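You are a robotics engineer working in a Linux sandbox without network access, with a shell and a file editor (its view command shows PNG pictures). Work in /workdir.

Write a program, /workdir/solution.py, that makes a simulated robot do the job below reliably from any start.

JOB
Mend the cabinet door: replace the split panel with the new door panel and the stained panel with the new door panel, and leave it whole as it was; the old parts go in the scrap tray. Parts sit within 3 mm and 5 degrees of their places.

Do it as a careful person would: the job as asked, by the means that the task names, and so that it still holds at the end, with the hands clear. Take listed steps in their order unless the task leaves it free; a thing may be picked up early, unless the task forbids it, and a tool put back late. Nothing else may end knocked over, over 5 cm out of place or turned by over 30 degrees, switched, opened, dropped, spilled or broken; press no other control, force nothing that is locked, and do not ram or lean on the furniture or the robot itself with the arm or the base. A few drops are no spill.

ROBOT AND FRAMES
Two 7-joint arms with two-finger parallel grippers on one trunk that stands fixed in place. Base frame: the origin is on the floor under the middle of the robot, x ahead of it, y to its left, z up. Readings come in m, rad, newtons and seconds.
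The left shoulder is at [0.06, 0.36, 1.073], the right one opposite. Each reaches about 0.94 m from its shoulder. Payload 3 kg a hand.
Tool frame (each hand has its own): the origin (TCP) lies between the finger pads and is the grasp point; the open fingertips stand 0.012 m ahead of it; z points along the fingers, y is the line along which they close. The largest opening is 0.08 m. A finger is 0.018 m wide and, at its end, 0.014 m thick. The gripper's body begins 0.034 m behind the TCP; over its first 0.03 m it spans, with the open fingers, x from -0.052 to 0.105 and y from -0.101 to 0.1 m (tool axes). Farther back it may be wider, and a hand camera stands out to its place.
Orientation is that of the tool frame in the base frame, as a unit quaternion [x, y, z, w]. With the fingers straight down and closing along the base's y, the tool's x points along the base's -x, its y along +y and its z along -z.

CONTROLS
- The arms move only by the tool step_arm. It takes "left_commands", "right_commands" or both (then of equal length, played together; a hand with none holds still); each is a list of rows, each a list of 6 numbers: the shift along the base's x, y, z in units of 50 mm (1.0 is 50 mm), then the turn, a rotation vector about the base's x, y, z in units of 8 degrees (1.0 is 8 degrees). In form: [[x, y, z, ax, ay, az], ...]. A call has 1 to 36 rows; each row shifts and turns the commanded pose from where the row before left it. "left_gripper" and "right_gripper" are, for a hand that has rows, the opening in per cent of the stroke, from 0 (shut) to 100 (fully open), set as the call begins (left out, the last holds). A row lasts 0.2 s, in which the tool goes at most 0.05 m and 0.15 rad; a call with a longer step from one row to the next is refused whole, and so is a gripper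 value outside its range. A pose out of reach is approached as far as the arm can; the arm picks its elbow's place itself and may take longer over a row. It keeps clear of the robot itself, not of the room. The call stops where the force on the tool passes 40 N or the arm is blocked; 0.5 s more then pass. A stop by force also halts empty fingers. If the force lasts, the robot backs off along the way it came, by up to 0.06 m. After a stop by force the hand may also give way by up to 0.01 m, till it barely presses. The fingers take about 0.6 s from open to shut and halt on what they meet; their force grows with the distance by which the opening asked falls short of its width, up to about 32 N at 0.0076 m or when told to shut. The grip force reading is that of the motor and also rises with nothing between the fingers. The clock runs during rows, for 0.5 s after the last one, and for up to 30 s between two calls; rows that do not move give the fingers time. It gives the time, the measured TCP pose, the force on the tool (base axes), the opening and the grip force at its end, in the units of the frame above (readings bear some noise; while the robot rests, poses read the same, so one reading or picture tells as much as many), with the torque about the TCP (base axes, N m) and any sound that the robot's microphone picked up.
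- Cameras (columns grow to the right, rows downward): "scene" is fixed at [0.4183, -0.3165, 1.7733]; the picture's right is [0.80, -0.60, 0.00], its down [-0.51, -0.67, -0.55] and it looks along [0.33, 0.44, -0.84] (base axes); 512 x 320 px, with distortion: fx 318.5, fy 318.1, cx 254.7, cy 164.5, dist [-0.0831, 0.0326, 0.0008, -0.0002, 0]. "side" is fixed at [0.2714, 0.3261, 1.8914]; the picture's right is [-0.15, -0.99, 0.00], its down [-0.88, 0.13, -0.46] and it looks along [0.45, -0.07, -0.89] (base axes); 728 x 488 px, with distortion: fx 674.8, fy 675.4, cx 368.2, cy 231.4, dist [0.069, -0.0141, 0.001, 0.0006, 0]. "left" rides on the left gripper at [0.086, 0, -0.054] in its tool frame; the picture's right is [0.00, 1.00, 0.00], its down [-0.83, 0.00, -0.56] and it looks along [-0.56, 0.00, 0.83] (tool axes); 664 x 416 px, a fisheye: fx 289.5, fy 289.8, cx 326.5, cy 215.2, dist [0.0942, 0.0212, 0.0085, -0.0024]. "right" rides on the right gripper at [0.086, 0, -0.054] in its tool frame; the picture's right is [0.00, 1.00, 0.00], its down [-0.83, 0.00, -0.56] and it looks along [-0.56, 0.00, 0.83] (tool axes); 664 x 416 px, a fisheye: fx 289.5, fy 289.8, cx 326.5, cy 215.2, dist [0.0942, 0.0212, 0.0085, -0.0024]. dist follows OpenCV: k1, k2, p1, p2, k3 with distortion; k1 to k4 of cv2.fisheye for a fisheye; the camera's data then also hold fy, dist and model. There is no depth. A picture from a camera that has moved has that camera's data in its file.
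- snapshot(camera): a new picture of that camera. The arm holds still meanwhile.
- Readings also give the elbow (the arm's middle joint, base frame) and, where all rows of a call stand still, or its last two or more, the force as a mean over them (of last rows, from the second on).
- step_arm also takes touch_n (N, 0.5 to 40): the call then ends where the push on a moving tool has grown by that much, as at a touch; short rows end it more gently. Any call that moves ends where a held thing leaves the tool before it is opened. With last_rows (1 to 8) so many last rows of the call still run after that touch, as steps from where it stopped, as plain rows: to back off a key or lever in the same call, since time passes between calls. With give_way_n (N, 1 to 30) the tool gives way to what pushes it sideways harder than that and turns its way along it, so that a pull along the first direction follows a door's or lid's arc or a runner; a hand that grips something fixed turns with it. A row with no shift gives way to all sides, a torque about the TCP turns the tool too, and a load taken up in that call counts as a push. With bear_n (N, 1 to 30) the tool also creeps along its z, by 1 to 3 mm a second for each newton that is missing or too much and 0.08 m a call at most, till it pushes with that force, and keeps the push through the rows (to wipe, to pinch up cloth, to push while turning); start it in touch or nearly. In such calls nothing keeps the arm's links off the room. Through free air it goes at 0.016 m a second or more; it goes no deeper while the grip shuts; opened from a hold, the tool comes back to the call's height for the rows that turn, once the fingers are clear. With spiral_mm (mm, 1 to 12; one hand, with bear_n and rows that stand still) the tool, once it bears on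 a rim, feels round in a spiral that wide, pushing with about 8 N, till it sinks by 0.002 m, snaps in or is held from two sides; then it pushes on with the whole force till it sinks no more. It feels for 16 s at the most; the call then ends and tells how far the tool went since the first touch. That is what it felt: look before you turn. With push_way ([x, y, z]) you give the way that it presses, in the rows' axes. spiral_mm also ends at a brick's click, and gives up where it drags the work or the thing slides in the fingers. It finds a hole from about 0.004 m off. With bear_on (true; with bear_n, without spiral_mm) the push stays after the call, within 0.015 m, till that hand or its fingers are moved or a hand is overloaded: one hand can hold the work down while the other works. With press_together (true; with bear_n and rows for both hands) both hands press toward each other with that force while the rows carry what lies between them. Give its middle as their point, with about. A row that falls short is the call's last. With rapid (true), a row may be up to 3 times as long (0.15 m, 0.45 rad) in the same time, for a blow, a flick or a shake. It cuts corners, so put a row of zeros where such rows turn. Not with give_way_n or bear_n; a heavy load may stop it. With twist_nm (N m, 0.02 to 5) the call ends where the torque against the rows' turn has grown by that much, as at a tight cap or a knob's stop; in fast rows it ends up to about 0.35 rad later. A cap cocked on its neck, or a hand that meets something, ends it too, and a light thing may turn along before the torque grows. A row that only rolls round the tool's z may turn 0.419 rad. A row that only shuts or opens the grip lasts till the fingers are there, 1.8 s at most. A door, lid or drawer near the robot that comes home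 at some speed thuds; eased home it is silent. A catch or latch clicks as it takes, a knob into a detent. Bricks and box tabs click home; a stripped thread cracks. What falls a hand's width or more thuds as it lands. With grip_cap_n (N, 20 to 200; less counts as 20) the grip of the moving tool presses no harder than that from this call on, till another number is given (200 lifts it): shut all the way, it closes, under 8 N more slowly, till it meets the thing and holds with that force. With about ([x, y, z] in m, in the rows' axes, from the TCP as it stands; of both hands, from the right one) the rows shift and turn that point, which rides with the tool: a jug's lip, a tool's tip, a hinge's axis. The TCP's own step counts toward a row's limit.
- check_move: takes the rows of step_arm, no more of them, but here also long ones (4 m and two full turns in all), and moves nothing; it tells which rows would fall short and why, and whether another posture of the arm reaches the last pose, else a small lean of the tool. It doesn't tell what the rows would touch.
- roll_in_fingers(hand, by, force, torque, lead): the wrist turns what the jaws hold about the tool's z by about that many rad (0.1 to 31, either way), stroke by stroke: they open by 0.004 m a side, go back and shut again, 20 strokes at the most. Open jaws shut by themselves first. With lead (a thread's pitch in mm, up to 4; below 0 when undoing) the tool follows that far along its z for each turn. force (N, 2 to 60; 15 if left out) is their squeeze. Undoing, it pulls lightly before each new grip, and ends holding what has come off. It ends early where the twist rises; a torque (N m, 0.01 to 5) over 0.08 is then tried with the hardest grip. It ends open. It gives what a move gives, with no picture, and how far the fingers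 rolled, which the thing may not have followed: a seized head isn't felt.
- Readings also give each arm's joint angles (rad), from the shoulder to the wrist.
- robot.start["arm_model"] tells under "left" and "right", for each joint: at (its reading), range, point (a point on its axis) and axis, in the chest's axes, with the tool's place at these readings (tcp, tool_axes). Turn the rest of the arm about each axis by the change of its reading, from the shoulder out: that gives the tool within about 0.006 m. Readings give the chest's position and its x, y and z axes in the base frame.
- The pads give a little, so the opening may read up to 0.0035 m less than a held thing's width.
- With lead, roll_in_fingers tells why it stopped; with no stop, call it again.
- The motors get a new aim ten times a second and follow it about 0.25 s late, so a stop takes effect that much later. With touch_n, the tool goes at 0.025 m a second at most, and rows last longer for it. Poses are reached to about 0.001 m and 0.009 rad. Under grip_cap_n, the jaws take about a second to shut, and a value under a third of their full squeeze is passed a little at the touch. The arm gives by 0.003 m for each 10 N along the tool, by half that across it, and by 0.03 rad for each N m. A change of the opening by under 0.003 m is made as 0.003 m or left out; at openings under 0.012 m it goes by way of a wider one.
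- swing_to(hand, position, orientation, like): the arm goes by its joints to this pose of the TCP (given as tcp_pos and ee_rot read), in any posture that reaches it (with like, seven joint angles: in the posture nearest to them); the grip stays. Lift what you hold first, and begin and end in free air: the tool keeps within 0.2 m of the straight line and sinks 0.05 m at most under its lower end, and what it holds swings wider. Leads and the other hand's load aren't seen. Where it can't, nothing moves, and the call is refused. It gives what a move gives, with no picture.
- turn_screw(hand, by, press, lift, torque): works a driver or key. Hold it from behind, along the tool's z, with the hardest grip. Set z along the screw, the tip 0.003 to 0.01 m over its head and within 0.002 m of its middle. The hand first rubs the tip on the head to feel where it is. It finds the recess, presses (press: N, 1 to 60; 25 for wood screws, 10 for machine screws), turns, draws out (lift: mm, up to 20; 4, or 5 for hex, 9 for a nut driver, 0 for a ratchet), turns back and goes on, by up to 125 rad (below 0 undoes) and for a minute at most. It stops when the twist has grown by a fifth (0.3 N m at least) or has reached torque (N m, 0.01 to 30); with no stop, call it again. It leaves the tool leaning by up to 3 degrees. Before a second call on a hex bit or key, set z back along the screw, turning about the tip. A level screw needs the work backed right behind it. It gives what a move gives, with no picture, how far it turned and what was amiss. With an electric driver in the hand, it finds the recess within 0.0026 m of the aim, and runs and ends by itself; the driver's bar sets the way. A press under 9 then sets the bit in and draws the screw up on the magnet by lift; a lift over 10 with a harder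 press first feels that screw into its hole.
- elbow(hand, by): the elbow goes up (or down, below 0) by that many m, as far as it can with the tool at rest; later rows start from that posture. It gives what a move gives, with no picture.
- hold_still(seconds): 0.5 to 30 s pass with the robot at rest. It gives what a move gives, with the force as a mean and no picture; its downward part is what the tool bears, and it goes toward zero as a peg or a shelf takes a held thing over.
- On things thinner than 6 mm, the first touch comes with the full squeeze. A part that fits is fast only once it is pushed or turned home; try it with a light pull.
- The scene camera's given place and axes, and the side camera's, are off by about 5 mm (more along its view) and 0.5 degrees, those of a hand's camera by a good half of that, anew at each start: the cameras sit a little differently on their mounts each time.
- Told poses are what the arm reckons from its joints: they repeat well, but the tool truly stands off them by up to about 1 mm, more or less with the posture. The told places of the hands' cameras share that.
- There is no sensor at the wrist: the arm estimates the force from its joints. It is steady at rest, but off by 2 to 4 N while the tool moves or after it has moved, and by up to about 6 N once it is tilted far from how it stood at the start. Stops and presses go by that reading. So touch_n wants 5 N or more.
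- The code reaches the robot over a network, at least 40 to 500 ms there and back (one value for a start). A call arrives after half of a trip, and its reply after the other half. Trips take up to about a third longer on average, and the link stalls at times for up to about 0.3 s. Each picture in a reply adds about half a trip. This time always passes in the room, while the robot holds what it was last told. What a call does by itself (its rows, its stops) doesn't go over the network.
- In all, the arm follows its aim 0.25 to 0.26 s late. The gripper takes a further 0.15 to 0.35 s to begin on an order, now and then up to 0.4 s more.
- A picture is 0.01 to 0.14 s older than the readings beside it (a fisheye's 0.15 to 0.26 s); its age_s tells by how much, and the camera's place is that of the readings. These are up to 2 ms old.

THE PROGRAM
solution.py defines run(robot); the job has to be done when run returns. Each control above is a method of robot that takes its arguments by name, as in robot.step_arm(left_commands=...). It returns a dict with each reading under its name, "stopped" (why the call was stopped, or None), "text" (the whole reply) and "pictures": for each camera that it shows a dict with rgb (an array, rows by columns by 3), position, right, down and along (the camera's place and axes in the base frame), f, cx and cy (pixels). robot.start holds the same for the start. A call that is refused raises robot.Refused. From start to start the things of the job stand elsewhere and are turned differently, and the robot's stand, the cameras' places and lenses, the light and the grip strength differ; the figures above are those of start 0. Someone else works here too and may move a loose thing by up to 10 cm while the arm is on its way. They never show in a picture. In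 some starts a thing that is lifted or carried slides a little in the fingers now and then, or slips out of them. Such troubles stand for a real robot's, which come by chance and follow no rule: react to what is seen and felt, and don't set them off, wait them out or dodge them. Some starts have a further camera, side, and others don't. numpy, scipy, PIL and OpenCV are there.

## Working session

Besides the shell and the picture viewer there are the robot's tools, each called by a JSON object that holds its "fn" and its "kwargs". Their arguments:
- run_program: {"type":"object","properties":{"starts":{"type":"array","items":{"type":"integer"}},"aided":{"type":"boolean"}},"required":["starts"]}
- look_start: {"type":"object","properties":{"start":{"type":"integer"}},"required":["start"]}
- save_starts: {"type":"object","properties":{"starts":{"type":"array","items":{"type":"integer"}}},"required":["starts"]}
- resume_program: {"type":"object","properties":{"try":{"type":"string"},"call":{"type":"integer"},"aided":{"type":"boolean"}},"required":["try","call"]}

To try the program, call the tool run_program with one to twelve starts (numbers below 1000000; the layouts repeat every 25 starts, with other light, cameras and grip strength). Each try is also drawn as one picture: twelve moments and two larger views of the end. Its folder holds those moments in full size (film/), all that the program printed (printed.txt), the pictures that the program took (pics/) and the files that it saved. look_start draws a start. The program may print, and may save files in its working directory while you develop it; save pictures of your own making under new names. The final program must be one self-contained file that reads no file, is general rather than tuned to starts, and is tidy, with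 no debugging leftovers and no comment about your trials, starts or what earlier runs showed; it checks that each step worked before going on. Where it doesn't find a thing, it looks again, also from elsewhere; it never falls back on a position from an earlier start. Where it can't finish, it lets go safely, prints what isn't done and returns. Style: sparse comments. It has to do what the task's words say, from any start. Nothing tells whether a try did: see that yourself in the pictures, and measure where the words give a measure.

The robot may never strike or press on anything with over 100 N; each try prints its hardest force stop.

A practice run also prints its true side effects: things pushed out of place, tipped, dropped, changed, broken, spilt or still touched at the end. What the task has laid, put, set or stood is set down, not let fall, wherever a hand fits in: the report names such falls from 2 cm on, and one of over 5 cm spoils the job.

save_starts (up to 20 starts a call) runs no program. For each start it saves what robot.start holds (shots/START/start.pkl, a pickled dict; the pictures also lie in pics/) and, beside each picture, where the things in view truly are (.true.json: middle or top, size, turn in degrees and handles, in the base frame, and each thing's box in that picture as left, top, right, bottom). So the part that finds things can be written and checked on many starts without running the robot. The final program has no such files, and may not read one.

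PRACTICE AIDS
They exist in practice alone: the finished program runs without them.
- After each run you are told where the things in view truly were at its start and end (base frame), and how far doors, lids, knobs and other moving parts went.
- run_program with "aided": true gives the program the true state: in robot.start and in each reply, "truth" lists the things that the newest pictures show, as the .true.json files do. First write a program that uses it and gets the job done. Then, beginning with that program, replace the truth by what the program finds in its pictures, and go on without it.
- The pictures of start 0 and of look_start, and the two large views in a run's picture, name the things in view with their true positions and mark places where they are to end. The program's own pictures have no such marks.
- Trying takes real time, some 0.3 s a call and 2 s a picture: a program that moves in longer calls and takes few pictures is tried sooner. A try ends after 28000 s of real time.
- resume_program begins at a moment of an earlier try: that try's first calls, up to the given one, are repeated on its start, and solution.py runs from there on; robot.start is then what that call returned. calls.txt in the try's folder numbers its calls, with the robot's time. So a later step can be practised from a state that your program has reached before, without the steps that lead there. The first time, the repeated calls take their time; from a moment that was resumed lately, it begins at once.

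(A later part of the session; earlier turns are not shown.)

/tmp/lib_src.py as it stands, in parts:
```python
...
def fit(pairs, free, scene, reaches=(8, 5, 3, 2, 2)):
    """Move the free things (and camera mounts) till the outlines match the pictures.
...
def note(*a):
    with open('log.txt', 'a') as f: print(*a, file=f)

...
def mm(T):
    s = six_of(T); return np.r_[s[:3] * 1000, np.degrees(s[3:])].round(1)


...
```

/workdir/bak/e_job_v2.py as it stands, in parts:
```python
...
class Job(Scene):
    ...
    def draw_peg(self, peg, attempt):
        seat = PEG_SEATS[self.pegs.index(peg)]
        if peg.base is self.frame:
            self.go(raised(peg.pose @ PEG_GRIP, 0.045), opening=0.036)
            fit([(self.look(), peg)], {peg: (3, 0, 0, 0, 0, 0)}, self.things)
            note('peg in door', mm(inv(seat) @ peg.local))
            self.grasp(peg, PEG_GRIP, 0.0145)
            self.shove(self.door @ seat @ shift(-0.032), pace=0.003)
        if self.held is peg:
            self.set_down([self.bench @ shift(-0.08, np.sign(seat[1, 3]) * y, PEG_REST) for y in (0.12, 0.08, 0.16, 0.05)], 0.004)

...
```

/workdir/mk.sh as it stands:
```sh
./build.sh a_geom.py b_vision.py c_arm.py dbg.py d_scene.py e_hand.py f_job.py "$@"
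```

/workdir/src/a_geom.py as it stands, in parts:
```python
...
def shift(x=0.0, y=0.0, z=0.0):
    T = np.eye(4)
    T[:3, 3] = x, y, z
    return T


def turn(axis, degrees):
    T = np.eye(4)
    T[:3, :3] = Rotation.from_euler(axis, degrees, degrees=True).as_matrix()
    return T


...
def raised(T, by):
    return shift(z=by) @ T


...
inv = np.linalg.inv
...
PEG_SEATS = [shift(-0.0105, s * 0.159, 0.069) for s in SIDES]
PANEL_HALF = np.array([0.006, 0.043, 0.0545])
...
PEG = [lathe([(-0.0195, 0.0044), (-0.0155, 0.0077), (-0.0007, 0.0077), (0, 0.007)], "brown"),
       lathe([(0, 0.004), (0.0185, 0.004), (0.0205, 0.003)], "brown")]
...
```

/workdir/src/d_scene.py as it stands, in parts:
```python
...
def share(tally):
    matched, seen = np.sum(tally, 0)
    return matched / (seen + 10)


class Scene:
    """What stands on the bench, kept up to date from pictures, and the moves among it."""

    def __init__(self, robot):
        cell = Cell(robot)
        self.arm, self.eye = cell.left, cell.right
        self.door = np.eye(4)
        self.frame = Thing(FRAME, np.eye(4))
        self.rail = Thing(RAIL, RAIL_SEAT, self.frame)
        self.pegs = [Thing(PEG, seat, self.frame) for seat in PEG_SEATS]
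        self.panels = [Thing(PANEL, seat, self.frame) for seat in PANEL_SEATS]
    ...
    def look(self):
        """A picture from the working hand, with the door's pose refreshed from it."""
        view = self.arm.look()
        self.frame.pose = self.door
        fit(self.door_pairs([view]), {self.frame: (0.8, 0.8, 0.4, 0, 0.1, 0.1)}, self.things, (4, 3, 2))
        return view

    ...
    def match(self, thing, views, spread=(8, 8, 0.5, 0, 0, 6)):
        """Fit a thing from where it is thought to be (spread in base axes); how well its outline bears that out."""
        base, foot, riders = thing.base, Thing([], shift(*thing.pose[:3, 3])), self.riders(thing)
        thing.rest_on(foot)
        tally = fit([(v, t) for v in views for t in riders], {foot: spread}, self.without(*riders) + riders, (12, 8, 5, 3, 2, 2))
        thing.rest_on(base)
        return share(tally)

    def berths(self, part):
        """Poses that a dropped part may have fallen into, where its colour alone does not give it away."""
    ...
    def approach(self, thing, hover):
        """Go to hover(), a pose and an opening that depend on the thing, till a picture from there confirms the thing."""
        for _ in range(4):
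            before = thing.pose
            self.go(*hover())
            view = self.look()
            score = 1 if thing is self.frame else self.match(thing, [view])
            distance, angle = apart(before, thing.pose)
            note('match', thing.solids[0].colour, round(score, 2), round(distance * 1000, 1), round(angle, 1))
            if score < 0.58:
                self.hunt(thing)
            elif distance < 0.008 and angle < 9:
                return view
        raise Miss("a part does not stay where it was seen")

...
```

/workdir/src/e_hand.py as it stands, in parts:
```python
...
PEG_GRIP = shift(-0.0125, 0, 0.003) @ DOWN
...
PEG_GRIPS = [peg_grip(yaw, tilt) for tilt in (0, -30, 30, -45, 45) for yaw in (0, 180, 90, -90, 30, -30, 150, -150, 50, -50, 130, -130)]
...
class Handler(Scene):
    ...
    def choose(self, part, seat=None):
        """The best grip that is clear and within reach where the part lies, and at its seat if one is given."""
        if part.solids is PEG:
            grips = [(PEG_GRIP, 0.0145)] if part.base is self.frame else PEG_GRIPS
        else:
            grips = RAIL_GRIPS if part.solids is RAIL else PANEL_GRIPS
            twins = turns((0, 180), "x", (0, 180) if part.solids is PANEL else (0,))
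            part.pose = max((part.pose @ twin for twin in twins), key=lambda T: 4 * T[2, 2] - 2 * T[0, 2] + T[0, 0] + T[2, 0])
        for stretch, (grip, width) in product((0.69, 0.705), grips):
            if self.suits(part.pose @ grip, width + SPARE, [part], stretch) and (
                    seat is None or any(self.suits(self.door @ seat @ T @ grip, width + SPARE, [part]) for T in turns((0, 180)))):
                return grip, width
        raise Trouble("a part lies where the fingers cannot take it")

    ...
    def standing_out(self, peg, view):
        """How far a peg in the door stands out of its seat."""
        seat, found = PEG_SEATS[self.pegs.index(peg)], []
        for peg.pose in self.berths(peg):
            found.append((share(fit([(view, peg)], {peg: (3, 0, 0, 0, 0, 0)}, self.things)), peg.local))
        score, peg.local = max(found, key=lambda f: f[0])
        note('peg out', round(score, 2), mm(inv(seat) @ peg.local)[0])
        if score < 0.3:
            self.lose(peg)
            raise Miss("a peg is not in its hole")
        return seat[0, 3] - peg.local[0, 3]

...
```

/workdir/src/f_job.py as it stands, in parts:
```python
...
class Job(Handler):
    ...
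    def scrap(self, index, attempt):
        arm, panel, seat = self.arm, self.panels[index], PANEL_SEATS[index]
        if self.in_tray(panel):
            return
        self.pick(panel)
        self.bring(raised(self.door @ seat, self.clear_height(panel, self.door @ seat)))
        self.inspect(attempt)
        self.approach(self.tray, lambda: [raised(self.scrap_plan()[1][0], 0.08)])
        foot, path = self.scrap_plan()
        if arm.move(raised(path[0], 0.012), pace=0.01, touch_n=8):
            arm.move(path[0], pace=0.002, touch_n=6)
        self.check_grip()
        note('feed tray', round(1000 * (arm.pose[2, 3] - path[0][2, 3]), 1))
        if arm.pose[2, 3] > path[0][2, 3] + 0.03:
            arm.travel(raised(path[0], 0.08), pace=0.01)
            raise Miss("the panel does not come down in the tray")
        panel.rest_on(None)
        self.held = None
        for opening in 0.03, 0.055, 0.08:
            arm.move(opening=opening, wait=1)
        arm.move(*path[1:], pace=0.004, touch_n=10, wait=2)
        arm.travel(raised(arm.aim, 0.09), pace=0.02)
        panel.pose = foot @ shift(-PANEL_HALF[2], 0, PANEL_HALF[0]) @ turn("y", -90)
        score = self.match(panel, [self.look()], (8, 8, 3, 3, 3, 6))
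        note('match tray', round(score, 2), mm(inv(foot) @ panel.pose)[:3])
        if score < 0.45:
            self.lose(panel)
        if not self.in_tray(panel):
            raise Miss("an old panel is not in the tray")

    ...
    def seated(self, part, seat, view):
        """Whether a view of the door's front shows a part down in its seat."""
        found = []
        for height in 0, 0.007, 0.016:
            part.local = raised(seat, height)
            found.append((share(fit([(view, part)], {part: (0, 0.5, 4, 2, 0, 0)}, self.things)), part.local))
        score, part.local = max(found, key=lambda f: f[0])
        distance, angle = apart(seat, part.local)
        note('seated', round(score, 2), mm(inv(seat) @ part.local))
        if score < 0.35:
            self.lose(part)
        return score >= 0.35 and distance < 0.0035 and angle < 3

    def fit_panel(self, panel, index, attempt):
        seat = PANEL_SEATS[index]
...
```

```bash
cd /workdir && ls runs/016_start1 && python3 - <<'E'
def rep(f,old,new):
    s=open(f).read(); assert old in s,(f,old); open(f,'w').write(s.replace(old,new))
rep('src/d_scene.py','''    return matched / (seen + 10)
''','''    return matched / (seen + 10)


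def best_fit(thing, poses, fitter, enough=1.0):
    """Fit a thing from each of some poses, and leave it where the fit scored best. Gives that score."""
    best = 0, thing.pose
    for tried, thing.pose in enumerate(poses, 1):
        best = max(best, (fitter(), thing.pose), key=lambda found: found[0])
        if best[0] > enough - 0.002 * tried:
            break
    score, thing.pose = best
    return score
''')
rep('src/d_scene.py','''        found = []
        for thing.pose in guesses + (self.berths(thing) if thing not in self.things + [self.tray, self.stand] else []):
            found.append((self.match(thing, views, (8, 8, 8, 8, 8, 8) if tumbles else (8, 8, 0.5, 0, 0, 6)), thing.pose))
        score, pose = max(found, key=lambda f: f[0], default=(0, None))
        note('locate', thing.solids[0].colour, len(views), [(round(float(f[0]), 2), mm(f[1]).round().tolist()) for f in sorted(found, key=lambda f: -f[0])[:3]])
        thing.pose = pose if score > 0.55 else before
        return score > 0.55
''','''        guesses += self.berths(thing) if thing not in (self.tray, self.stand) else []
        score = best_fit(thing, guesses, lambda: self.match(thing, views, (8, 8, 8, 8, 8, 8) if tumbles else (8, 8, 0.5, 0, 0, 6)))
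        note('locate', thing.solids[0].colour, len(views), round(score, 2), mm(thing.pose))
        if score < 0.55:
            thing.pose = before
        return score >= 0.55
''')
rep('src/d_scene.py','''        found = []
        for aside, out, tip in sorted(guesses, key=lambda g: np.dot(abs(g), (1, 0.5, 0.001))):
            part.pose = tool @ shift(aside, 0, out) @ turn("y", tip) @ inv(tool) @ start
            tally = fit([(v, part) for v in views], {part: spread}, self.things, (7, 5, 3, 2, 2))
            found.append((share(tally[-1:]), part.pose))
            if max(f[0] for f in found) > 0.75 - 0.002 * len(found):
                break
        score, pose = max(found, key=lambda f: f[0])
        part.pose = pose if score > 0.4 else start
        note('gauge', round(score, 2), len(found), mm(inv(start) @ pose))
        return score > 0.4
''','''        poses = [tool @ shift(aside, 0, out) @ turn("y", tip) @ inv(tool) @ start
                 for aside, out, tip in sorted(guesses, key=lambda g: np.dot(abs(g), (1, 0.5, 0.001)))]
        score = best_fit(part, poses, lambda: share(fit([(v, part) for v in views], {part: spread}, self.things, (7, 5, 3, 2, 2))[-1:]), 0.75)
        note('gauge', round(score, 2), mm(inv(start) @ part.pose))
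        if score < 0.4:
            part.pose = start
        return score >= 0.4
''')
rep('src/e_hand.py','''        seat, found = PEG_SEATS[self.pegs.index(peg)], []
        for peg.pose in self.berths(peg):
            found.append((share(fit([(view, peg)], {peg: (3, 0, 0, 0, 0, 0)}, self.things)), peg.local))
        score, peg.local = max(found, key=lambda f: f[0])
''','''        seat = PEG_SEATS[self.pegs.index(peg)]
        score = best_fit(peg, self.berths(peg), lambda: share(fit([(view, peg)], {peg: (3, 0, 0, 0, 0, 0)}, self.things)))
''')
rep('src/e_hand.py','''        if part.solids is PEG:
            grips = [(PEG_GRIP, 0.0145)] if part.base is self.frame else PEG_GRIPS
        else:
''','''        if part.solids is PEG:
            if part.base is self.frame:
                return PEG_GRIP, 0.0145
            grips = PEG_GRIPS
        else:
''')
rep('src/f_job.py','''        found = []
        for height in 0, 0.007, 0.016:
            part.local = raised(seat, height)
            found.append((share(fit([(view, part)], {part: (0, 0.5, 4, 2, 0, 0)}, self.things)), part.local))
        score, part.local = max(found, key=lambda f: f[0])
''','''        score = best_fit(part, [self.frame.pose @ raised(seat, height) for height in (0, 0.007, 0.016)],
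                         lambda: share(fit([(view, part)], {part: (0, 0.5, 4, 2, 0, 0)}, self.things)))
''')
rep('src/f_job.py','''        panel.pose = foot @ shift(-PANEL_HALF[2], 0, PANEL_HALF[0]) @ turn("y", -90)
        score = self.match(panel, [self.look()], (8, 8, 3, 3, 3, 6))
''','''        view = self.look()
        score = best_fit(panel, [foot @ shift(x, 0, PANEL_HALF[0]) @ turn("y", -90) for x in (-0.04, -0.03, -0.055)],
                         lambda: self.match(panel, [view], (8, 8, 3, 5, 5, 6)), 0.75)
''')
E
./mk.sh; cat > brief.sh <<'E'
#!/bin/bash
# compact lines per run
for r in "$@"; do echo "== $r $(cat runs/$r/printed.txt | head -3 | cut -c1-120 | tr '\n' ' ')"; awk '/^#/{n=$1; if($0~/passed its limit|held thing/) print "  ",n,"FORCE/LOST",$3; next} /^(MISS|DROP)/{print "  ",n,$0} /^snap/{s=s substr($2,1,1)} /^peg out/{s=s " " $4 " "} /^feed/{f=f " " $3} /^gauge/{if(!g||$2<g)g=$2} /^match (set|tray)/{if(!ms||$3<ms)ms=$3; next} /^match/{if(!m||$3<m)m=$3} /^seated/{if(!se||$2<se)se=$2} /^locate (brown|red|pale)/{print "  ",n,$0} END{print "   pegs",s,"| short",f,"| min gauge",g,"match",m,"set",ms,"seated",se}' runs/$r/log.txt | sed 's/  */ /g' | cut -c1-200; done
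E
```

```text
calls.txt
film
film.png
log.pkl
log.txt
pics
printed.txt
solution.py
```

{"fn": "run_program", "kwargs": {"starts": [23,25,26,27,28,29,30,31,32,33,34,35], "aided": true}}

```text
start 23: the program ran to its end; ended at 526 s after 219 calls; force stops 0; side effects: none; picture: runs/021_start23/film.png
truly, at the start (base frame, m): door rail middle [0.71, 0.24, 0.911], turned -90.0 degrees; door panel middle [0.722, 0.499, 0.802], turned -79.0 degrees; door panel middle [0.781, 0.51, 0.802], turned -79.0 degrees; door panel middle [0.71, 0.139, 0.841], turned -90.0 degrees; walnut peg middle [0.7, 0.399, 0.911], turned -90.0 degrees; walnut peg middle [0.7, 0.081, 0.911], turned -90.0 degrees; split panel middle [0.71, 0.341, 0.841], turned -90.0 degrees; stained panel middle [0.71, 0.24, 0.841], turned -90.0 degrees; scrap tray inside top [0.684, -0.081, 0.746], turned -96.0 degrees; scrap tray middle [0.684, -0.081, 0.757], turned -96.0 degrees; panelled door frame middle [0.71, 0.24, 0.842], turned -90.0 degrees
truly, at the end (base frame, m): door rail middle [0.587, 0.244, 0.761], turned -90.0 degrees; door panel middle [0.722, 0.498, 0.802], turned -79.0 degrees; door panel middle [0.781, 0.51, 0.802], turned -79.0 degrees; door panel middle [0.71, 0.139, 0.841], turned -90.0 degrees; walnut peg middle [0.629, 0.357, 0.747], turned -91.0 degrees; walnut peg middle [0.63, 0.123, 0.747], turned -91.0 degrees; split panel middle [0.703, -0.084, 0.752], turned 81.0 degrees; stained panel middle [0.71, 0.24, 0.841], turned -90.0 degrees; scrap tray inside top [0.684, -0.081, 0.746], turned -96.0 degrees; panel stand middle [0.752, 0.505, 0.764], turned -79.0 degrees; panelled door frame middle [0.71, 0.24, 0.842], turned -90.0 degrees
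Stopped because the part had shifted in the fingers. Not done: fit the first new panel, scrap the stained panel, fit the second new panel, put the rail back, put the first peg back, put the second peg back, check the door.

start 25: the program ran to its end; ended at 466 s after 207 calls; force stops 0; side effects: none; picture: runs/021_start25/film.png
truly, at the start (base frame, m): door rail middle [0.71, 0.29, 0.911], turned -90.0 degrees; door panel middle [0.708, 0.621, 0.802], turned -108.0 degrees; door panel middle [0.765, 0.603, 0.802], turned -108.0 degrees; door panel middle [0.71, 0.189, 0.841], turned -90.0 degrees; walnut peg middle [0.7, 0.449, 0.911], turned -90.0 degrees; walnut peg middle [0.7, 0.131, 0.911], turned -90.0 degrees; split panel middle [0.71, 0.391, 0.841], turned -90.0 degrees; stained panel middle [0.71, 0.29, 0.841], turned -90.0 degrees; scrap tray inside top [0.727, -0.075, 0.746], turned -102.0 degrees; scrap tray middle [0.727, -0.075, 0.757], turned -102.0 degrees
truly, at the end (base frame, m): door rail middle [0.71, 0.289, 0.911], turned -90.0 degrees; door panel middle [0.71, 0.39, 0.841], turned 90.0 degrees; door panel middle [0.71, 0.29, 0.841], turned -90.0 degrees; door panel middle [0.71, 0.189, 0.841], turned -90.0 degrees; walnut peg middle [0.7, 0.449, 0.911], turned -90.0 degrees; walnut peg middle [0.7, 0.13, 0.911], turned -90.0 degrees; split panel middle [0.757, -0.034, 0.752], turned 76.0 degrees; stained panel middle [0.749, -0.111, 0.754], turned -103.0 degrees; scrap tray inside top [0.727, -0.075, 0.746], turned -102.0 degrees; panelled door frame middle [0.71, 0.29, 0.842], turned -90.0 degrees; panel stand middle [0.737, 0.612, 0.764], turned -108.0 degrees

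start 26: the program ran to its end; ended at 458 s after 204 calls; force stops 0; side effects: none; picture: runs/021_start26/film.png
truly, at the start (base frame, m): door rail middle [0.71, 0.29, 0.911], turned -90.0 degrees; door panel middle [0.723, 0.619, 0.802], turned -105.0 degrees; door panel middle [0.781, 0.603, 0.802], turned -105.0 degrees; door panel middle [0.71, 0.189, 0.841], turned -90.0 degrees; walnut peg middle [0.7, 0.449, 0.911], turned -90.0 degrees; walnut peg middle [0.7, 0.131, 0.911], turned -90.0 degrees; split panel middle [0.71, 0.391, 0.841], turned -90.0 degrees; stained panel middle [0.71, 0.29, 0.841], turned -90.0 degrees; scrap tray inside top [0.72, -0.099, 0.746], turned -108.0 degrees; panelled door frame middle [0.71, 0.29, 0.842], turned -90.0 degrees
truly, at the end (base frame, m): door rail middle [0.709, 0.289, 0.911], turned -90.0 degrees; door panel middle [0.71, 0.39, 0.841], turned 90.0 degrees; door panel middle [0.709, 0.289, 0.841], turned -90.0 degrees; door panel middle [0.71, 0.188, 0.841], turned -90.0 degrees; walnut peg middle [0.7, 0.448, 0.911], turned -90.0 degrees; walnut peg middle [0.7, 0.13, 0.911], turned -90.0 degrees; split panel middle [0.754, -0.06, 0.752], turned 71.0 degrees; stained panel middle [0.738, -0.135, 0.754], turned -109.0 degrees; scrap tray inside top [0.72, -0.099, 0.746], turned -108.0 degrees; panelled door frame middle [0.71, 0.289, 0.842], turned -90.0 degrees; panel stand middle [0.752, 0.611, 0.764], turned -106.0 degrees

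start 27: the program ran to its end; ended at 539 s after 245 calls; force stops 0; side effects: none; picture: runs/021_start27/film.png
truly, at the start (base frame, m): door rail middle [0.71, 0.29, 0.911], turned -90.0 degrees; door panel middle [0.688, 0.573, 0.802], turned -105.0 degrees; door panel middle [0.746, 0.557, 0.802], turned -105.0 degrees; door panel middle [0.71, 0.189, 0.841], turned -90.0 degrees; walnut peg middle [0.7, 0.449, 0.911], turned -90.0 degrees; walnut peg middle [0.7, 0.131, 0.911], turned -90.0 degrees; split panel middle [0.71, 0.391, 0.841], turned -90.0 degrees; stained panel middle [0.71, 0.29, 0.841], turned -90.0 degrees; scrap tray inside top [0.702, -0.037, 0.746], turned -107.0 degrees; panelled door frame middle [0.71, 0.29, 0.842], turned -90.0 degrees; panel stand middle [0.717, 0.565, 0.764], turned -105.0 degrees
truly, at the end (base frame, m): door rail middle [0.71, 0.289, 0.911], turned -90.0 degrees; door panel middle [0.71, 0.39, 0.841], turned 90.0 degrees; door panel middle [0.71, 0.289, 0.841], turned -90.0 degrees; door panel middle [0.71, 0.188, 0.841], turned -90.0 degrees; walnut peg middle [0.7, 0.448, 0.911], turned -90.0 degrees; walnut peg middle [0.7, 0.13, 0.911], turned -90.0 degrees; split panel middle [0.722, -0.041, 0.752], turned 71.0 degrees; stained panel middle [0.714, -0.095, 0.759], turned -108.0 degrees; scrap tray inside top [0.702, -0.037, 0.746], turned -107.0 degrees; panelled door frame middle [0.71, 0.289, 0.842], turned -90.0 degrees; panel stand middle [0.716, 0.565, 0.764], turned -105.0 degrees; scrap tray middle [0.702, -0.037, 0.757], turned -107.0 degrees

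start 28: the program ran to its end; ended at 546 s after 224 calls; force stops 0; side effects: none; picture: runs/021_start28/film.png
truly, at the start (base frame, m): door rail middle [0.71, 0.29, 0.911], turned -90.0 degrees; door panel middle [0.685, 0.587, 0.802], turned -69.0 degrees; door panel middle [0.741, 0.609, 0.802], turned -69.0 degrees; door panel middle [0.71, 0.189, 0.841], turned -90.0 degrees; walnut peg middle [0.7, 0.449, 0.911], turned -90.0 degrees; walnut peg middle [0.7, 0.131, 0.911], turned -90.0 degrees; split panel middle [0.71, 0.391, 0.841], turned -90.0 degrees; stained panel middle [0.71, 0.29, 0.841], turned -90.0 degrees; scrap tray inside top [0.712, -0.067, 0.746], turned -117.0 degrees; panelled door frame middle [0.71, 0.29, 0.842], turned -90.0 degrees
truly, at the end (base frame, m): door rail middle [0.709, 0.289, 0.911], turned -90.0 degrees; door panel middle [0.71, 0.39, 0.841], turned 90.0 degrees; door panel middle [0.71, 0.288, 0.841], turned -90.0 degrees; door panel middle [0.71, 0.188, 0.841], turned -90.0 degrees; walnut peg middle [0.7, 0.448, 0.911], turned -90.0 degrees; walnut peg middle [0.7, 0.13, 0.911], turned -90.0 degrees; split panel middle [0.75, -0.032, 0.752], turned 60.0 degrees; stained panel middle [0.724, -0.106, 0.754], turned -119.0 degrees; scrap tray inside top [0.712, -0.067, 0.746], turned -117.0 degrees; panelled door frame middle [0.71, 0.289, 0.842], turned -90.0 degrees; panel stand middle [0.713, 0.598, 0.764], turned -69.0 degrees

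start 29: the program ran to its end; ended at 499 s after 206 calls; force stops 0; side effects: none; picture: runs/021_start29/film.png
truly, at the start (base frame, m): door rail middle [0.71, 0.24, 0.911], turned -90.0 degrees; door panel middle [0.631, 0.537, 0.802], turned -119.0 degrees; door panel middle [0.684, 0.509, 0.802], turned -119.0 degrees; door panel middle [0.71, 0.139, 0.841], turned -90.0 degrees; walnut peg middle [0.7, 0.399, 0.911], turned -90.0 degrees; walnut peg middle [0.7, 0.081, 0.911], turned -90.0 degrees; split panel middle [0.71, 0.341, 0.841], turned -90.0 degrees; stained panel middle [0.71, 0.24, 0.841], turned -90.0 degrees; scrap tray inside top [0.745, -0.09, 0.746], turned -82.0 degrees; scrap tray middle [0.745, -0.09, 0.757], turned -82.0 degrees; panelled door frame middle [0.71, 0.24, 0.842], turned -90.0 degrees; panel stand middle [0.657, 0.523, 0.764], turned -119.0 degrees
truly, at the end (base frame, m): door rail middle [0.709, 0.239, 0.911], turned -90.0 degrees; door panel middle [0.71, 0.34, 0.841], turned 90.0 degrees; door panel middle [0.709, 0.239, 0.841], turned -90.0 degrees; door panel middle [0.71, 0.138, 0.841], turned -90.0 degrees; walnut peg middle [0.7, 0.398, 0.911], turned -90.0 degrees; walnut peg middle [0.7, 0.08, 0.911], turned -89.0 degrees; split panel middle [0.769, -0.086, 0.752], turned 94.0 degrees; stained panel middle [0.77, -0.059, 0.764], turned -82.0 degrees; scrap tray inside top [0.745, -0.09, 0.746], turned -82.0 degrees; panelled door frame middle [0.71, 0.239, 0.842], turned -90.0 degrees; panel stand middle [0.656, 0.523, 0.764], turned -119.0 degrees; scrap tray middle [0.745, -0.09, 0.757], turned -82.0 degrees

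start 30: the program ran to its end; ended at 554 s after 215 calls; force stops 0; side effects: none; picture: runs/021_start30/film.png
truly, at the start (base frame, m): door rail middle [0.71, 0.29, 0.911], turned -90.0 degrees; door panel middle [0.639, 0.554, 0.802], turned -78.0 degrees; door panel middle [0.698, 0.566, 0.802], turned -78.0 degrees; door panel middle [0.71, 0.189, 0.841], turned -90.0 degrees; walnut peg middle [0.7, 0.449, 0.911], turned -90.0 degrees; walnut peg middle [0.7, 0.131, 0.911], turned -90.0 degrees; split panel middle [0.71, 0.391, 0.841], turned -90.0 degrees; stained panel middle [0.71, 0.29, 0.841], turned -90.0 degrees; scrap tray inside top [0.789, -0.047, 0.746], turned -75.0 degrees; panelled door frame middle [0.71, 0.29, 0.842], turned -90.0 degrees; scrap tray middle [0.789, -0.047, 0.757], turned -75.0 degrees; panel stand middle [0.668, 0.56, 0.764], turned -78.0 degrees
truly, at the end (base frame, m): door rail middle [0.587, 0.29, 0.761], turned -90.0 degrees; door panel middle [0.639, 0.554, 0.802], turned -78.0 degrees; door panel middle [0.698, 0.566, 0.802], turned -78.0 degrees; door panel middle [0.71, 0.189, 0.841], turned -90.0 degrees; walnut peg middle [0.63, 0.373, 0.747], turned -90.0 degrees; walnut peg middle [0.63, 0.167, 0.747], turned -90.0 degrees; split panel middle [0.808, -0.043, 0.752], turned 100.0 degrees; stained panel middle [0.71, 0.29, 0.841], turned -90.0 degrees; scrap tray inside top [0.789, -0.047, 0.746], turned -75.0 degrees; panel stand middle [0.668, 0.56, 0.764], turned -78.0 degrees; panelled door frame middle [0.71, 0.29, 0.842], turned -90.0 degrees
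Stopped because the part had shifted in the fingers. Not done: fit the first new panel, scrap the stained panel, fit the second new panel, put the rail back, put the first peg back, put the second peg back, check the door.

start 31: the program ran to its end; ended at 647 s after 275 calls; force stops 0; side effects: none; picture: runs/021_start31/film.png
truly, at the start (base frame, m): door rail middle [0.71, 0.29, 0.911], turned -90.0 degrees; door panel middle [0.646, 0.574, 0.802], turned -61.0 degrees; door panel middle [0.698, 0.603, 0.802], turned -61.0 degrees; door panel middle [0.71, 0.189, 0.841], turned -90.0 degrees; walnut peg middle [0.7, 0.449, 0.911], turned -90.0 degrees; walnut peg middle [0.7, 0.131, 0.911], turned -90.0 degrees; split panel middle [0.71, 0.391, 0.841], turned -90.0 degrees; stained panel middle [0.71, 0.29, 0.841], turned -90.0 degrees; scrap tray inside top [0.692, -0.076, 0.746], turned -73.0 degrees; panelled door frame middle [0.71, 0.29, 0.842], turned -90.0 degrees
truly, at the end (base frame, m): door rail middle [0.71, 0.289, 0.911], turned -90.0 degrees; door panel middle [0.71, 0.39, 0.841], turned 90.0 degrees; door panel middle [0.71, 0.289, 0.841], turned -90.0 degrees; door panel middle [0.71, 0.188, 0.841], turned -90.0 degrees; walnut peg middle [0.7, 0.448, 0.911], turned -90.0 degrees; walnut peg middle [0.7, 0.13, 0.911], turned 91.0 degrees; split panel middle [0.704, -0.025, 0.752], turned 105.0 degrees; stained panel middle [0.728, -0.095, 0.755], turned -74.0 degrees; scrap tray inside top [0.692, -0.076, 0.746], turned -73.0 degrees; panelled door frame middle [0.71, 0.289, 0.842], turned -90.0 degrees; panel stand middle [0.674, 0.589, 0.764], turned -61.0 degrees

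start 32: the program ran to its end; ended at 462 s after 206 calls; force stops 0; side effects: none; picture: runs/021_start32/film.png
truly, at the start (base frame, m): door rail middle [0.71, 0.29, 0.911], turned -90.0 degrees; door panel middle [0.648, 0.61, 0.802], turned -71.0 degrees; door panel middle [0.705, 0.629, 0.802], turned -71.0 degrees; door panel middle [0.71, 0.189, 0.841], turned -90.0 degrees; walnut peg middle [0.7, 0.449, 0.911], turned -90.0 degrees; walnut peg middle [0.7, 0.131, 0.911], turned -90.0 degrees; split panel middle [0.71, 0.391, 0.841], turned -90.0 degrees; stained panel middle [0.71, 0.29, 0.841], turned -90.0 degrees; scrap tray inside top [0.723, -0.094, 0.746], turned -103.0 degrees
truly, at the end (base frame, m): door rail middle [0.71, 0.29, 0.911], turned -90.0 degrees; door panel middle [0.71, 0.391, 0.841], turned 90.0 degrees; door panel middle [0.71, 0.289, 0.841], turned -90.0 degrees; door panel middle [0.709, 0.189, 0.841], turned -90.0 degrees; walnut peg middle [0.7, 0.449, 0.911], turned -90.0 degrees; walnut peg middle [0.7, 0.131, 0.911], turned -90.0 degrees; split panel middle [0.751, -0.052, 0.752], turned 74.0 degrees; stained panel middle [0.744, -0.13, 0.754], turned -104.0 degrees; scrap tray inside top [0.723, -0.094, 0.746], turned -103.0 degrees; panelled door frame middle [0.71, 0.29, 0.842], turned -90.0 degrees; panel stand middle [0.676, 0.619, 0.764], turned -71.0 degrees

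start 33: the program ran to its end; ended at 166 s after 75 calls; force stops 0; side effects: none; picture: runs/021_start33/film.png
truly, at the start (base frame, m): door rail middle [0.71, 0.24, 0.911], turned -90.0 degrees; door panel middle [0.792, 0.558, 0.802], turned -111.0 degrees; door panel middle [0.848, 0.536, 0.802], turned -111.0 degrees; door panel middle [0.71, 0.139, 0.841], turned -90.0 degrees; walnut peg middle [0.7, 0.399, 0.911], turned -90.0 degrees; walnut peg middle [0.7, 0.081, 0.911], turned -90.0 degrees; split panel middle [0.71, 0.341, 0.841], turned -90.0 degrees; stained panel middle [0.71, 0.24, 0.841], turned -90.0 degrees; scrap tray inside top [0.732, -0.105, 0.746], turned -77.0 degrees; panelled door frame middle [0.71, 0.24, 0.842], turned -90.0 degrees
truly, at the end (base frame, m): 
Stopped because a part lies where the fingers cannot take it. Not done: scrap the split panel, fit the first new panel, scrap the stained panel, fit the second new panel, put the rail back, put the first peg back, put the second peg back, check the door.

start 34: the program ran to its end; ended at 265 s after 117 calls; force stops 0; side effects: none; picture: runs/021_start34/film.png
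truly, at the start (base frame, m): door rail middle [0.71, 0.24, 0.911], turned -90.0 degrees; door panel middle [0.622, 0.544, 0.802], turned -60.0 degrees; door panel middle [0.674, 0.573, 0.802], turned -60.0 degrees; door panel middle [0.71, 0.139, 0.841], turned -90.0 degrees; walnut peg middle [0.7, 0.399, 0.911], turned -90.0 degrees; walnut peg middle [0.7, 0.081, 0.911], turned -90.0 degrees; split panel middle [0.71, 0.341, 0.841], turned -90.0 degrees; stained panel middle [0.71, 0.24, 0.841], turned -90.0 degrees; scrap tray inside top [0.792, -0.088, 0.746], turned -82.0 degrees; panelled door frame middle [0.71, 0.24, 0.842], turned -90.0 degrees
truly, at the end (base frame, m): door rail middle [0.587, 0.241, 0.761], turned -90.0 degrees; door panel middle [0.71, 0.342, 0.841], turned 90.0 degrees; door panel middle [0.674, 0.573, 0.802], turned -60.0 degrees; door panel middle [0.71, 0.139, 0.841], turned -90.0 degrees; walnut peg middle [0.629, 0.37, 0.747], turned -90.0 degrees; walnut peg middle [0.628, 0.118, 0.747], turned -90.0 degrees; split panel middle [0.809, -0.061, 0.752], turned 96.0 degrees; stained panel middle [0.622, 0.545, 0.802], turned -60.0 degrees; scrap tray inside top [0.792, -0.088, 0.746], turned -82.0 degrees; panel stand middle [0.648, 0.559, 0.764], turned -60.0 degrees; panelled door frame middle [0.71, 0.24, 0.842], turned -90.0 degrees
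Stopped because the scrap tray is out of reach. Not done: scrap the stained panel, fit the second new panel, put the rail back, put the first peg back, put the second peg back, check the door.

start 35: the program ran to its end; ended at 455 s after 208 calls; force stops 0; side effects: none; picture: runs/021_start35/film.png
truly, at the start (base frame, m): door rail middle [0.71, 0.24, 0.911], turned -90.0 degrees; door panel middle [0.705, 0.525, 0.802], turned -112.0 degrees; door panel middle [0.761, 0.502, 0.802], turned -112.0 degrees; door panel middle [0.71, 0.139, 0.841], turned -90.0 degrees; walnut peg middle [0.7, 0.399, 0.911], turned -90.0 degrees; walnut peg middle [0.7, 0.081, 0.911], turned -90.0 degrees; split panel middle [0.71, 0.341, 0.841], turned -90.0 degrees; stained panel middle [0.71, 0.24, 0.841], turned -90.0 degrees; scrap tray inside top [0.711, -0.131, 0.746], turned -93.0 degrees; scrap tray middle [0.711, -0.131, 0.757], turned -93.0 degrees
truly, at the end (base frame, m): door rail middle [0.709, 0.239, 0.911], turned -90.0 degrees; door panel middle [0.709, 0.34, 0.841], turned 90.0 degrees; door panel middle [0.71, 0.24, 0.841], turned -90.0 degrees; door panel middle [0.709, 0.138, 0.841], turned -90.0 degrees; walnut peg middle [0.7, 0.399, 0.911], turned -90.0 degrees; walnut peg middle [0.7, 0.08, 0.911], turned -90.0 degrees; split panel middle [0.734, -0.084, 0.752], turned 84.0 degrees; stained panel middle [0.739, -0.16, 0.755], turned -93.0 degrees; scrap tray inside top [0.711, -0.131, 0.746], turned -93.0 degrees; panelled door frame middle [0.71, 0.24, 0.842], turned -90.0 degrees; panel stand middle [0.733, 0.513, 0.764], turned -112.0 degrees
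```

```bash
cd /workdir && ./brief.sh 021_start{23,25,26,27,28,29,30,31,32,33,34,35}; python3 events.py 021_start{23,27,28,30,31,33,34} 2>&1 | cut -c1-220
```

```text
== 021_start23 Stopped because the part had shifted in the fingers. Not done: fit the first new panel, scrap the stained panel, fit the 
 #94 MISS fit_panel the part had shifted in the fingers
 #111 MISS fit_panel the part had shifted in the fingers
 #129 MISS fit_panel the part had shifted in the fingers
 #146 MISS fit_panel the part had shifted in the fingers
 #163 MISS fit_panel the part had shifted in the fingers
 #181 MISS fit_panel the part had shifted in the fingers
 #199 MISS fit_panel the part had shifted in the fingers
 #217 MISS fit_panel the part had shifted in the fingers
 pegs 0.1 -0.0 | short 0.3 | min gauge 0.74 match 0.6 set 0.58 seated 
== 021_start25 
 pegs 0.1 -0.0 F -4.9 T 0.4 F -4.0 T 0.4 | short 0.6 2.0 0.3 1.9 0.2 | min gauge 0.73 match 0.78 set 0.81 seated 0.82
== 021_start26 
 pegs 0.0 0.1 T 0.4 F 0.4 F -2.6 T 0.6 | short -0.1 -0.0 -0.1 0.8 0.1 | min gauge 0.67 match 0.77 set 0.77 seated 0.74
== 021_start27 
 #96 MISS fit_panel the part had shifted in the fingers
 #116 MISS fit_panel the part had shifted in the fingers
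 pegs 0.2 0.1 F -2.5 T 0.1 F -4.8 T 0.4 | short -0.3 1.1 0.4 0.8 0.1 | min gauge 0.75 match 0.61 set 0.66 seated 0.76
== 021_start28 
 #149 FORCE/LOST travel:586<go:734<bring:1015
 #150 MISS fit_rail a part slipped out of the fingers
 #155 locate red 3 0.92 [585.1 288.5 760. -0.3 0. 1.5]
 pegs 0.1 0.0 T -0.9 F 0.3 F -4.6 T 0.7 | short 0.3 0.1 -0.5 1.7 1.6 | min gauge 0.67 match 0.74 set 0.83 seated 0.74
== 021_start29 
 pegs 0.2 -0.1 T -0.2 F 0.5 F -4.2 T 0.3 | short 0.7 1.0 0.2 0.9 0.2 | min gauge 0.71 match 0.74 set 0.82 seated 0.79
== 021_start30 Stopped because the part had shifted in the fingers. Not done: fit the first new panel, scrap the stained panel, fit the 
 #93 MISS fit_panel the part had shifted in the fingers
 #110 MISS fit_panel the part had shifted in the fingers
 #127 MISS fit_panel the part had shifted in the fingers
 #145 MISS fit_panel the part had shifted in the fingers
 #162 MISS fit_panel the part had shifted in the fingers
 #179 MISS fit_panel the part had shifted in the fingers
 #196 MISS fit_panel the part had shifted in the fingers
 #213 MISS fit_panel the part had shifted in the fingers
 pegs 0.2 -0.0 | short 0.4 | min gauge 0.76 match 0.66 set 0.67 seated 
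== 021_start31 
 #92 MISS fit_panel the part had shifted in the fingers
 #109 MISS fit_panel the part had shifted in the fingers
 #126 MISS fit_panel the part had shifted in the fingers
 #143 MISS fit_panel the part had shifted in the fingers
 #250 locate brown 1 0.88 [605.5 225.6 746.1 0. 0. 12.5]
 pegs 0.5 -0.3 F -4.5 T 0.4 F -4.5 T 0.1 | short 0.2 1.6 -0.1 2.7 0.0 | min gauge 0.65 match 0.84 set 0.65 seated 0.81
== 021_start32 
 pegs 0.1 -0.1 F -1.7 T -0.1 T -0.3 F 0.2 | short 0.7 0.0 -0.4 0.3 0.1 | min gauge 0.65 match 0.69 set 0.79 seated 0.77
== 021_start33 Stopped because a part lies where the fingers cannot take it. Not done: scrap the split panel, fit the first new panel,  
 #67 FORCE/LOST travel:586<go:734<approach:867
 #68 MISS scrap a part slipped out of the fingers
 #73 locate pale 3 0.95 [896.6 106.7 746. -3.7 92.3 1.7]
 pegs 0.2 -0.1 | short | min gauge 0.74 match 1 set 0.8 seated 
== 021_start34 Stopped because the scrap tray is out of reach. Not done: scrap the stained panel, fit the second new panel, put the rai 
 #31 locate brown 1 0.79 [627.8 369.8 746.3 0. 0. -0.4]
 pegs 0.2 -0.0 | short 0.1 2.3 | min gauge 0.72 match 0.8 set 0.29 seated 0.82
== 021_start35 
 pegs 0.2 0.0 T 0.4 F 0.4 F -1.0 T 0.7 | short -0.1 1.2 -0.2 0.9 0.0 | min gauge 0.62 match 0.7 set 0.83 seated 0.76
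== 021_start23 219 calls
 #102 go<bring<line_up door panel slid [-2.  2. -0.] gap 0.012 at [0.711 0.336 1.015]
 #154 go<bring<line_up door panel slid [-2.  2.  0.] gap 0.012 at [0.711 0.336 1.015]
== 021_start27 245 calls
 #103 pick<fit_panel<persist door panel slid [ 1. -1. 13.] gap 0.0112 at [0.687 0.573 0.854]
 #218 persist<mend walnut peg moved [5. 0. 0.] 1.0 since #217 to [0.702 0.448 0.911]
 #240 persist<mend walnut peg moved [7. 0. 0.] 1.0 since #239 to [0.702 0.13  0.911]
== 021_start28 224 calls
 #85 go<bring<line_up door panel slid [-3. -0.  0.] gap 0.0119 at [0.709 0.392 1.016]
 #149 go<bring<line_up door rail slid [  1.  -1. 148.] gap 0.0 at [0.587 0.29  0.761]
 #219 persist<mend walnut peg moved [7. 0. 0.] 1.0 since #218 to [0.702 0.13  0.911]
== 021_start30 215 calls
 #67 go<approach<scrap split panel slid [2. 1. 0.] gap 0.012 at [ 0.817 -0.037  0.875]
 #83 go<bring<line_up door panel slid [-3. -0. -0.] gap 0.012 at [0.71  0.387 1.015]
 #88 go<bring<set_down door panel slid [ 3.  0. -0.] gap 0.012 at [0.64  0.551 0.861]
 #101 go<bring<line_up door panel slid [-3. -0. -0.] gap 0.012 at [0.71  0.387 1.015]
 #106 go<bring<set_down door panel slid [4. 1. 0.] gap 0.012 at [0.639 0.554 0.86 ]
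 #123 go<bring<set_down door panel slid [3. 0. 0.] gap 0.012 at [0.639 0.554 0.861]
 #135 go<bring<line_up door panel slid [-3. -1. -0.] gap 0.012 at [0.71  0.386 1.015]
 #140 go<bring<set_down door panel slid [3. 0. 1.] gap 0.012 at [0.639 0.552 0.86 ]
 #153 go<bring<line_up door panel slid [-3. -0. -0.] gap 0.012 at [0.709 0.387 1.015]
 #175 go<bring<set_down door panel slid [3. 1. 0.] gap 0.012 at [0.639 0.552 0.86 ]
 #187 go<bring<line_up door panel slid [-3. -0. -1.] gap 0.012 at [0.709 0.385 1.016]
 #192 go<bring<set_down door panel slid [2. 1. 1.] gap 0.012 at [0.639 0.553 0.86 ]
 #204 go<bring<line_up door panel slid [-3. -1.  1.] gap 0.012 at [0.71  0.386 1.015]
 #209 go<bring<set_down door panel slid [ 3.  1. -0.] gap 0.012 at [0.639 0.554 0.86 ]
== 021_start31 275 calls
 #83 go<bring<line_up door panel slid [ 3.  0. -0.] gap 0.0122 at [0.711 0.389 1.014]
 #100 go<bring<line_up door panel slid [ 3. -0.  0.] gap 0.0122 at [0.711 0.388 1.015]
 #117 go<bring<line_up door panel slid [ 3.  1. -0.] gap 0.0122 at [0.71  0.387 1.015]
 #122 go<bring<set_down door panel slid [-3. -1. -1.] gap 0.0122 at [0.647 0.573 0.865]
 #139 go<bring<set_down door panel slid [-2. -0. -1.] gap 0.0122 at [0.647 0.574 0.866]
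 #244 persist<mend walnut peg moved [7. 0. 0.] 0.0 since #243 to [0.702 0.448 0.911]
 #248 go<approach<grasp walnut peg moved [-25.  50.   0.] 192.0 since #247 to [0.606 0.223 0.747]
 #270 persist<mend walnut peg moved [7. 0. 0.] -3.0 since #269 to [0.702 0.13  0.911]
== 021_start33 75 calls
 #67 go<approach<scrap split panel slid [167.  22. 275.] gap 0.0 at [0.879 0.099 0.764]
== 021_start34 117 calls
```

```bash
cd /workdir && grep -v '^#' runs/021_start34/log.txt | tail -12 | cut -c1-150;  grep -v '^#' runs/021_start23/log.txt | sed -n 22,36p | cut -c1-150; cat ex/flat1.py; cat /tmp/t16.py
```

```text
locate scrap 0.033 [58. 24.  6.  0.  0.  0.]
feed tray 0.1
match tray 0.77 [-37.   -1.7   6. ]
match tan 0.8 0.3 0.0
grip [ 0.  19.  27.5  0.   0.   0. ] 0.012
gauge 0.78 [ 0.1  1.   2.7 -0.6 -0.3 -0.3]
feed short 2.3
seated 0.82 [-0.  -0.  -0.4 -0.5  0.  -0. ]
match red 1 0.9 0.0
grip [ 0.   0.  27.5  0.   0.   0. ] 0.012
gauge 0.79 [ 0.1 -0.7  1.1  0.5 -0.2 -0.2]
match set 0.66 [ 0.8  0.9 -0.1  0.   0.   0.3]
locate scrap 0.033 [58.  0.  6.  0.  0. -0.]
match tray 0.93 3.1 0.1
locate scrap 0.033 [58. -0.  6.  0.  0.  0.]
feed tray 0.3
match tray 0.77 [-38.3  -3.9   3.2]
match tan 0.76 0.6 0.6
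grip [ 0.  19.  27.5  0.   0.   0. ] 0.012
gauge 0.88 [ 0.1  4.   1.9 -0.3 -0.3 -0.4]
match set 0.59 [ 0.4 -4.4 -0.   0.   0.  -0.1]
MISS fit_panel the part had shifted in the fingers
match pale 0.65 0.8 0.0
grip [ 0.  19.  27.5  0.   0.   0. ] 0.012
gauge 0.83 [ 0.1  5.6  2.6 -0.  -0.3 -0.4]
match set 0.58 [ 0.5 -6.   0.   0.   0.   0.6]
MISS fit_panel the part had shifted in the fingers
def body(J):
    arm = J.arm
    out = lambda *a: print(*a, file=open('out.txt', 'a'))
    def truth():
        t = [t for t in arm.cell.reply['truth'] if t['name'] == 'split panel'][0]
        return t['centre'], t['yaw']
    arm.travel(shift(0.72, -0.045, 0.87) @ turn('z', -19) @ DOWN, opening=0.08); arm.look()
    for opening, off in (0.076, 0), (0.08, 0.0055), (0.066, 0):
        c, yaw = truth()
        P = shift(c[0], c[1], 0.746) @ turn('z', (yaw + 180) % 180 - 90) @ shift(0, off, 0)
        arm.travel(P @ shift(z=0.035) @ DOWN, opening=opening, pace=0.02); arm.look()
        ok = arm.move(P @ shift(z=0.018) @ DOWN, pace=0.001, touch_n=7)
        out(opening, off, 'touch', ok, arm.pose[:3, 3], arm.force, truth())
        arm.grip(0); arm.move(wait=2); out('  closed', arm.gap, arm.pose[:3, 3], arm.force, truth()); arm.look()
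        z = arm.aim
        arm.move(raised(z, 0.03), pace=0.005, wait=3); out('  lifted', arm.gap, arm.force, truth()); arm.look()
        arm.move(raised(z, 0.001), pace=0.003, touch_n=8); arm.grip(0.08); arm.move(raised(z, 0.03)); arm.look()
import sys,time; sys.path.insert(0,'/workdir')
from off import *
G=None
def gs(g): m=mm(g@inv(ALONG)); R=(g@inv(ALONG))[:3,:3]; return 'd%.0f y%.0f t%.0f %s'%(54.5-m[2],m[1],np.degrees(np.arcsin(R[1,2])),'F' if R[0,0]<0 else '')
for s in range(25):
    G,J=job(s,G); globals().update({k:v for k,v in G.items() if not k.startswith('__')})
    out=[]; t0=time.time()
    if s==0: print(mm(J.choose(J.rail)[0]), mm(J.choose(J.pegs[0])[0]), J.clear_height(J.rail,J.rail.pose))
    J.rail.base=None; J.rail.pose=J.bench@shift(-.123,0,.021)
    for g,y in zip(J.pegs,(.12,-.12)): g.base=None; g.pose=J.bench@shift(-.08,y,.0074)
    for i,q in zip((0,1),sorted(J.spares,key=lambda p:p.pose[0,3])):
        p=J.panels[i]; grip,w=J.choose(p)
        if s==0: out.append(gs(grip))
        p.base,p.local,J.held=J.arm,inv(grip),p
        try:
            foot,path=J.scrap_plan(); out.append('tray%s'%mm(inv(J.tray.pose)@foot)[:3].round().astype(int)+' low %.0f'%(1000*(path[-2][2,3]-foot[2,3])))
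            p.base=J.tray; p.pose=foot @ shift(-PANEL_HALF[2], 0, PANEL_HALF[0]) @ turn("y", -90)
        except Trouble as t: out.append('FAIL'); p.base=J.tray; p.pose=J.tray.pose
        J.held=None
        try:
            g,w=J.choose(q,PANEL_SEATS[i]); out.append(gs(g)+' %.3f'%J.arm.posture(q.pose@g)[0]); q.base=J.frame; q.local=PANEL_SEATS[i]
        except Trouble as t: out.append('FAIL')
    if s==0: print(mm(J.choose(J.rail,RAIL_SEAT)[0])); J.rail.pose=J.door@RAIL_SEAT; print(mm(J.choose(J.pegs[0])[0]))
    print(s,' | '.join(out),'%.1fs'%(time.time()-t0))
```

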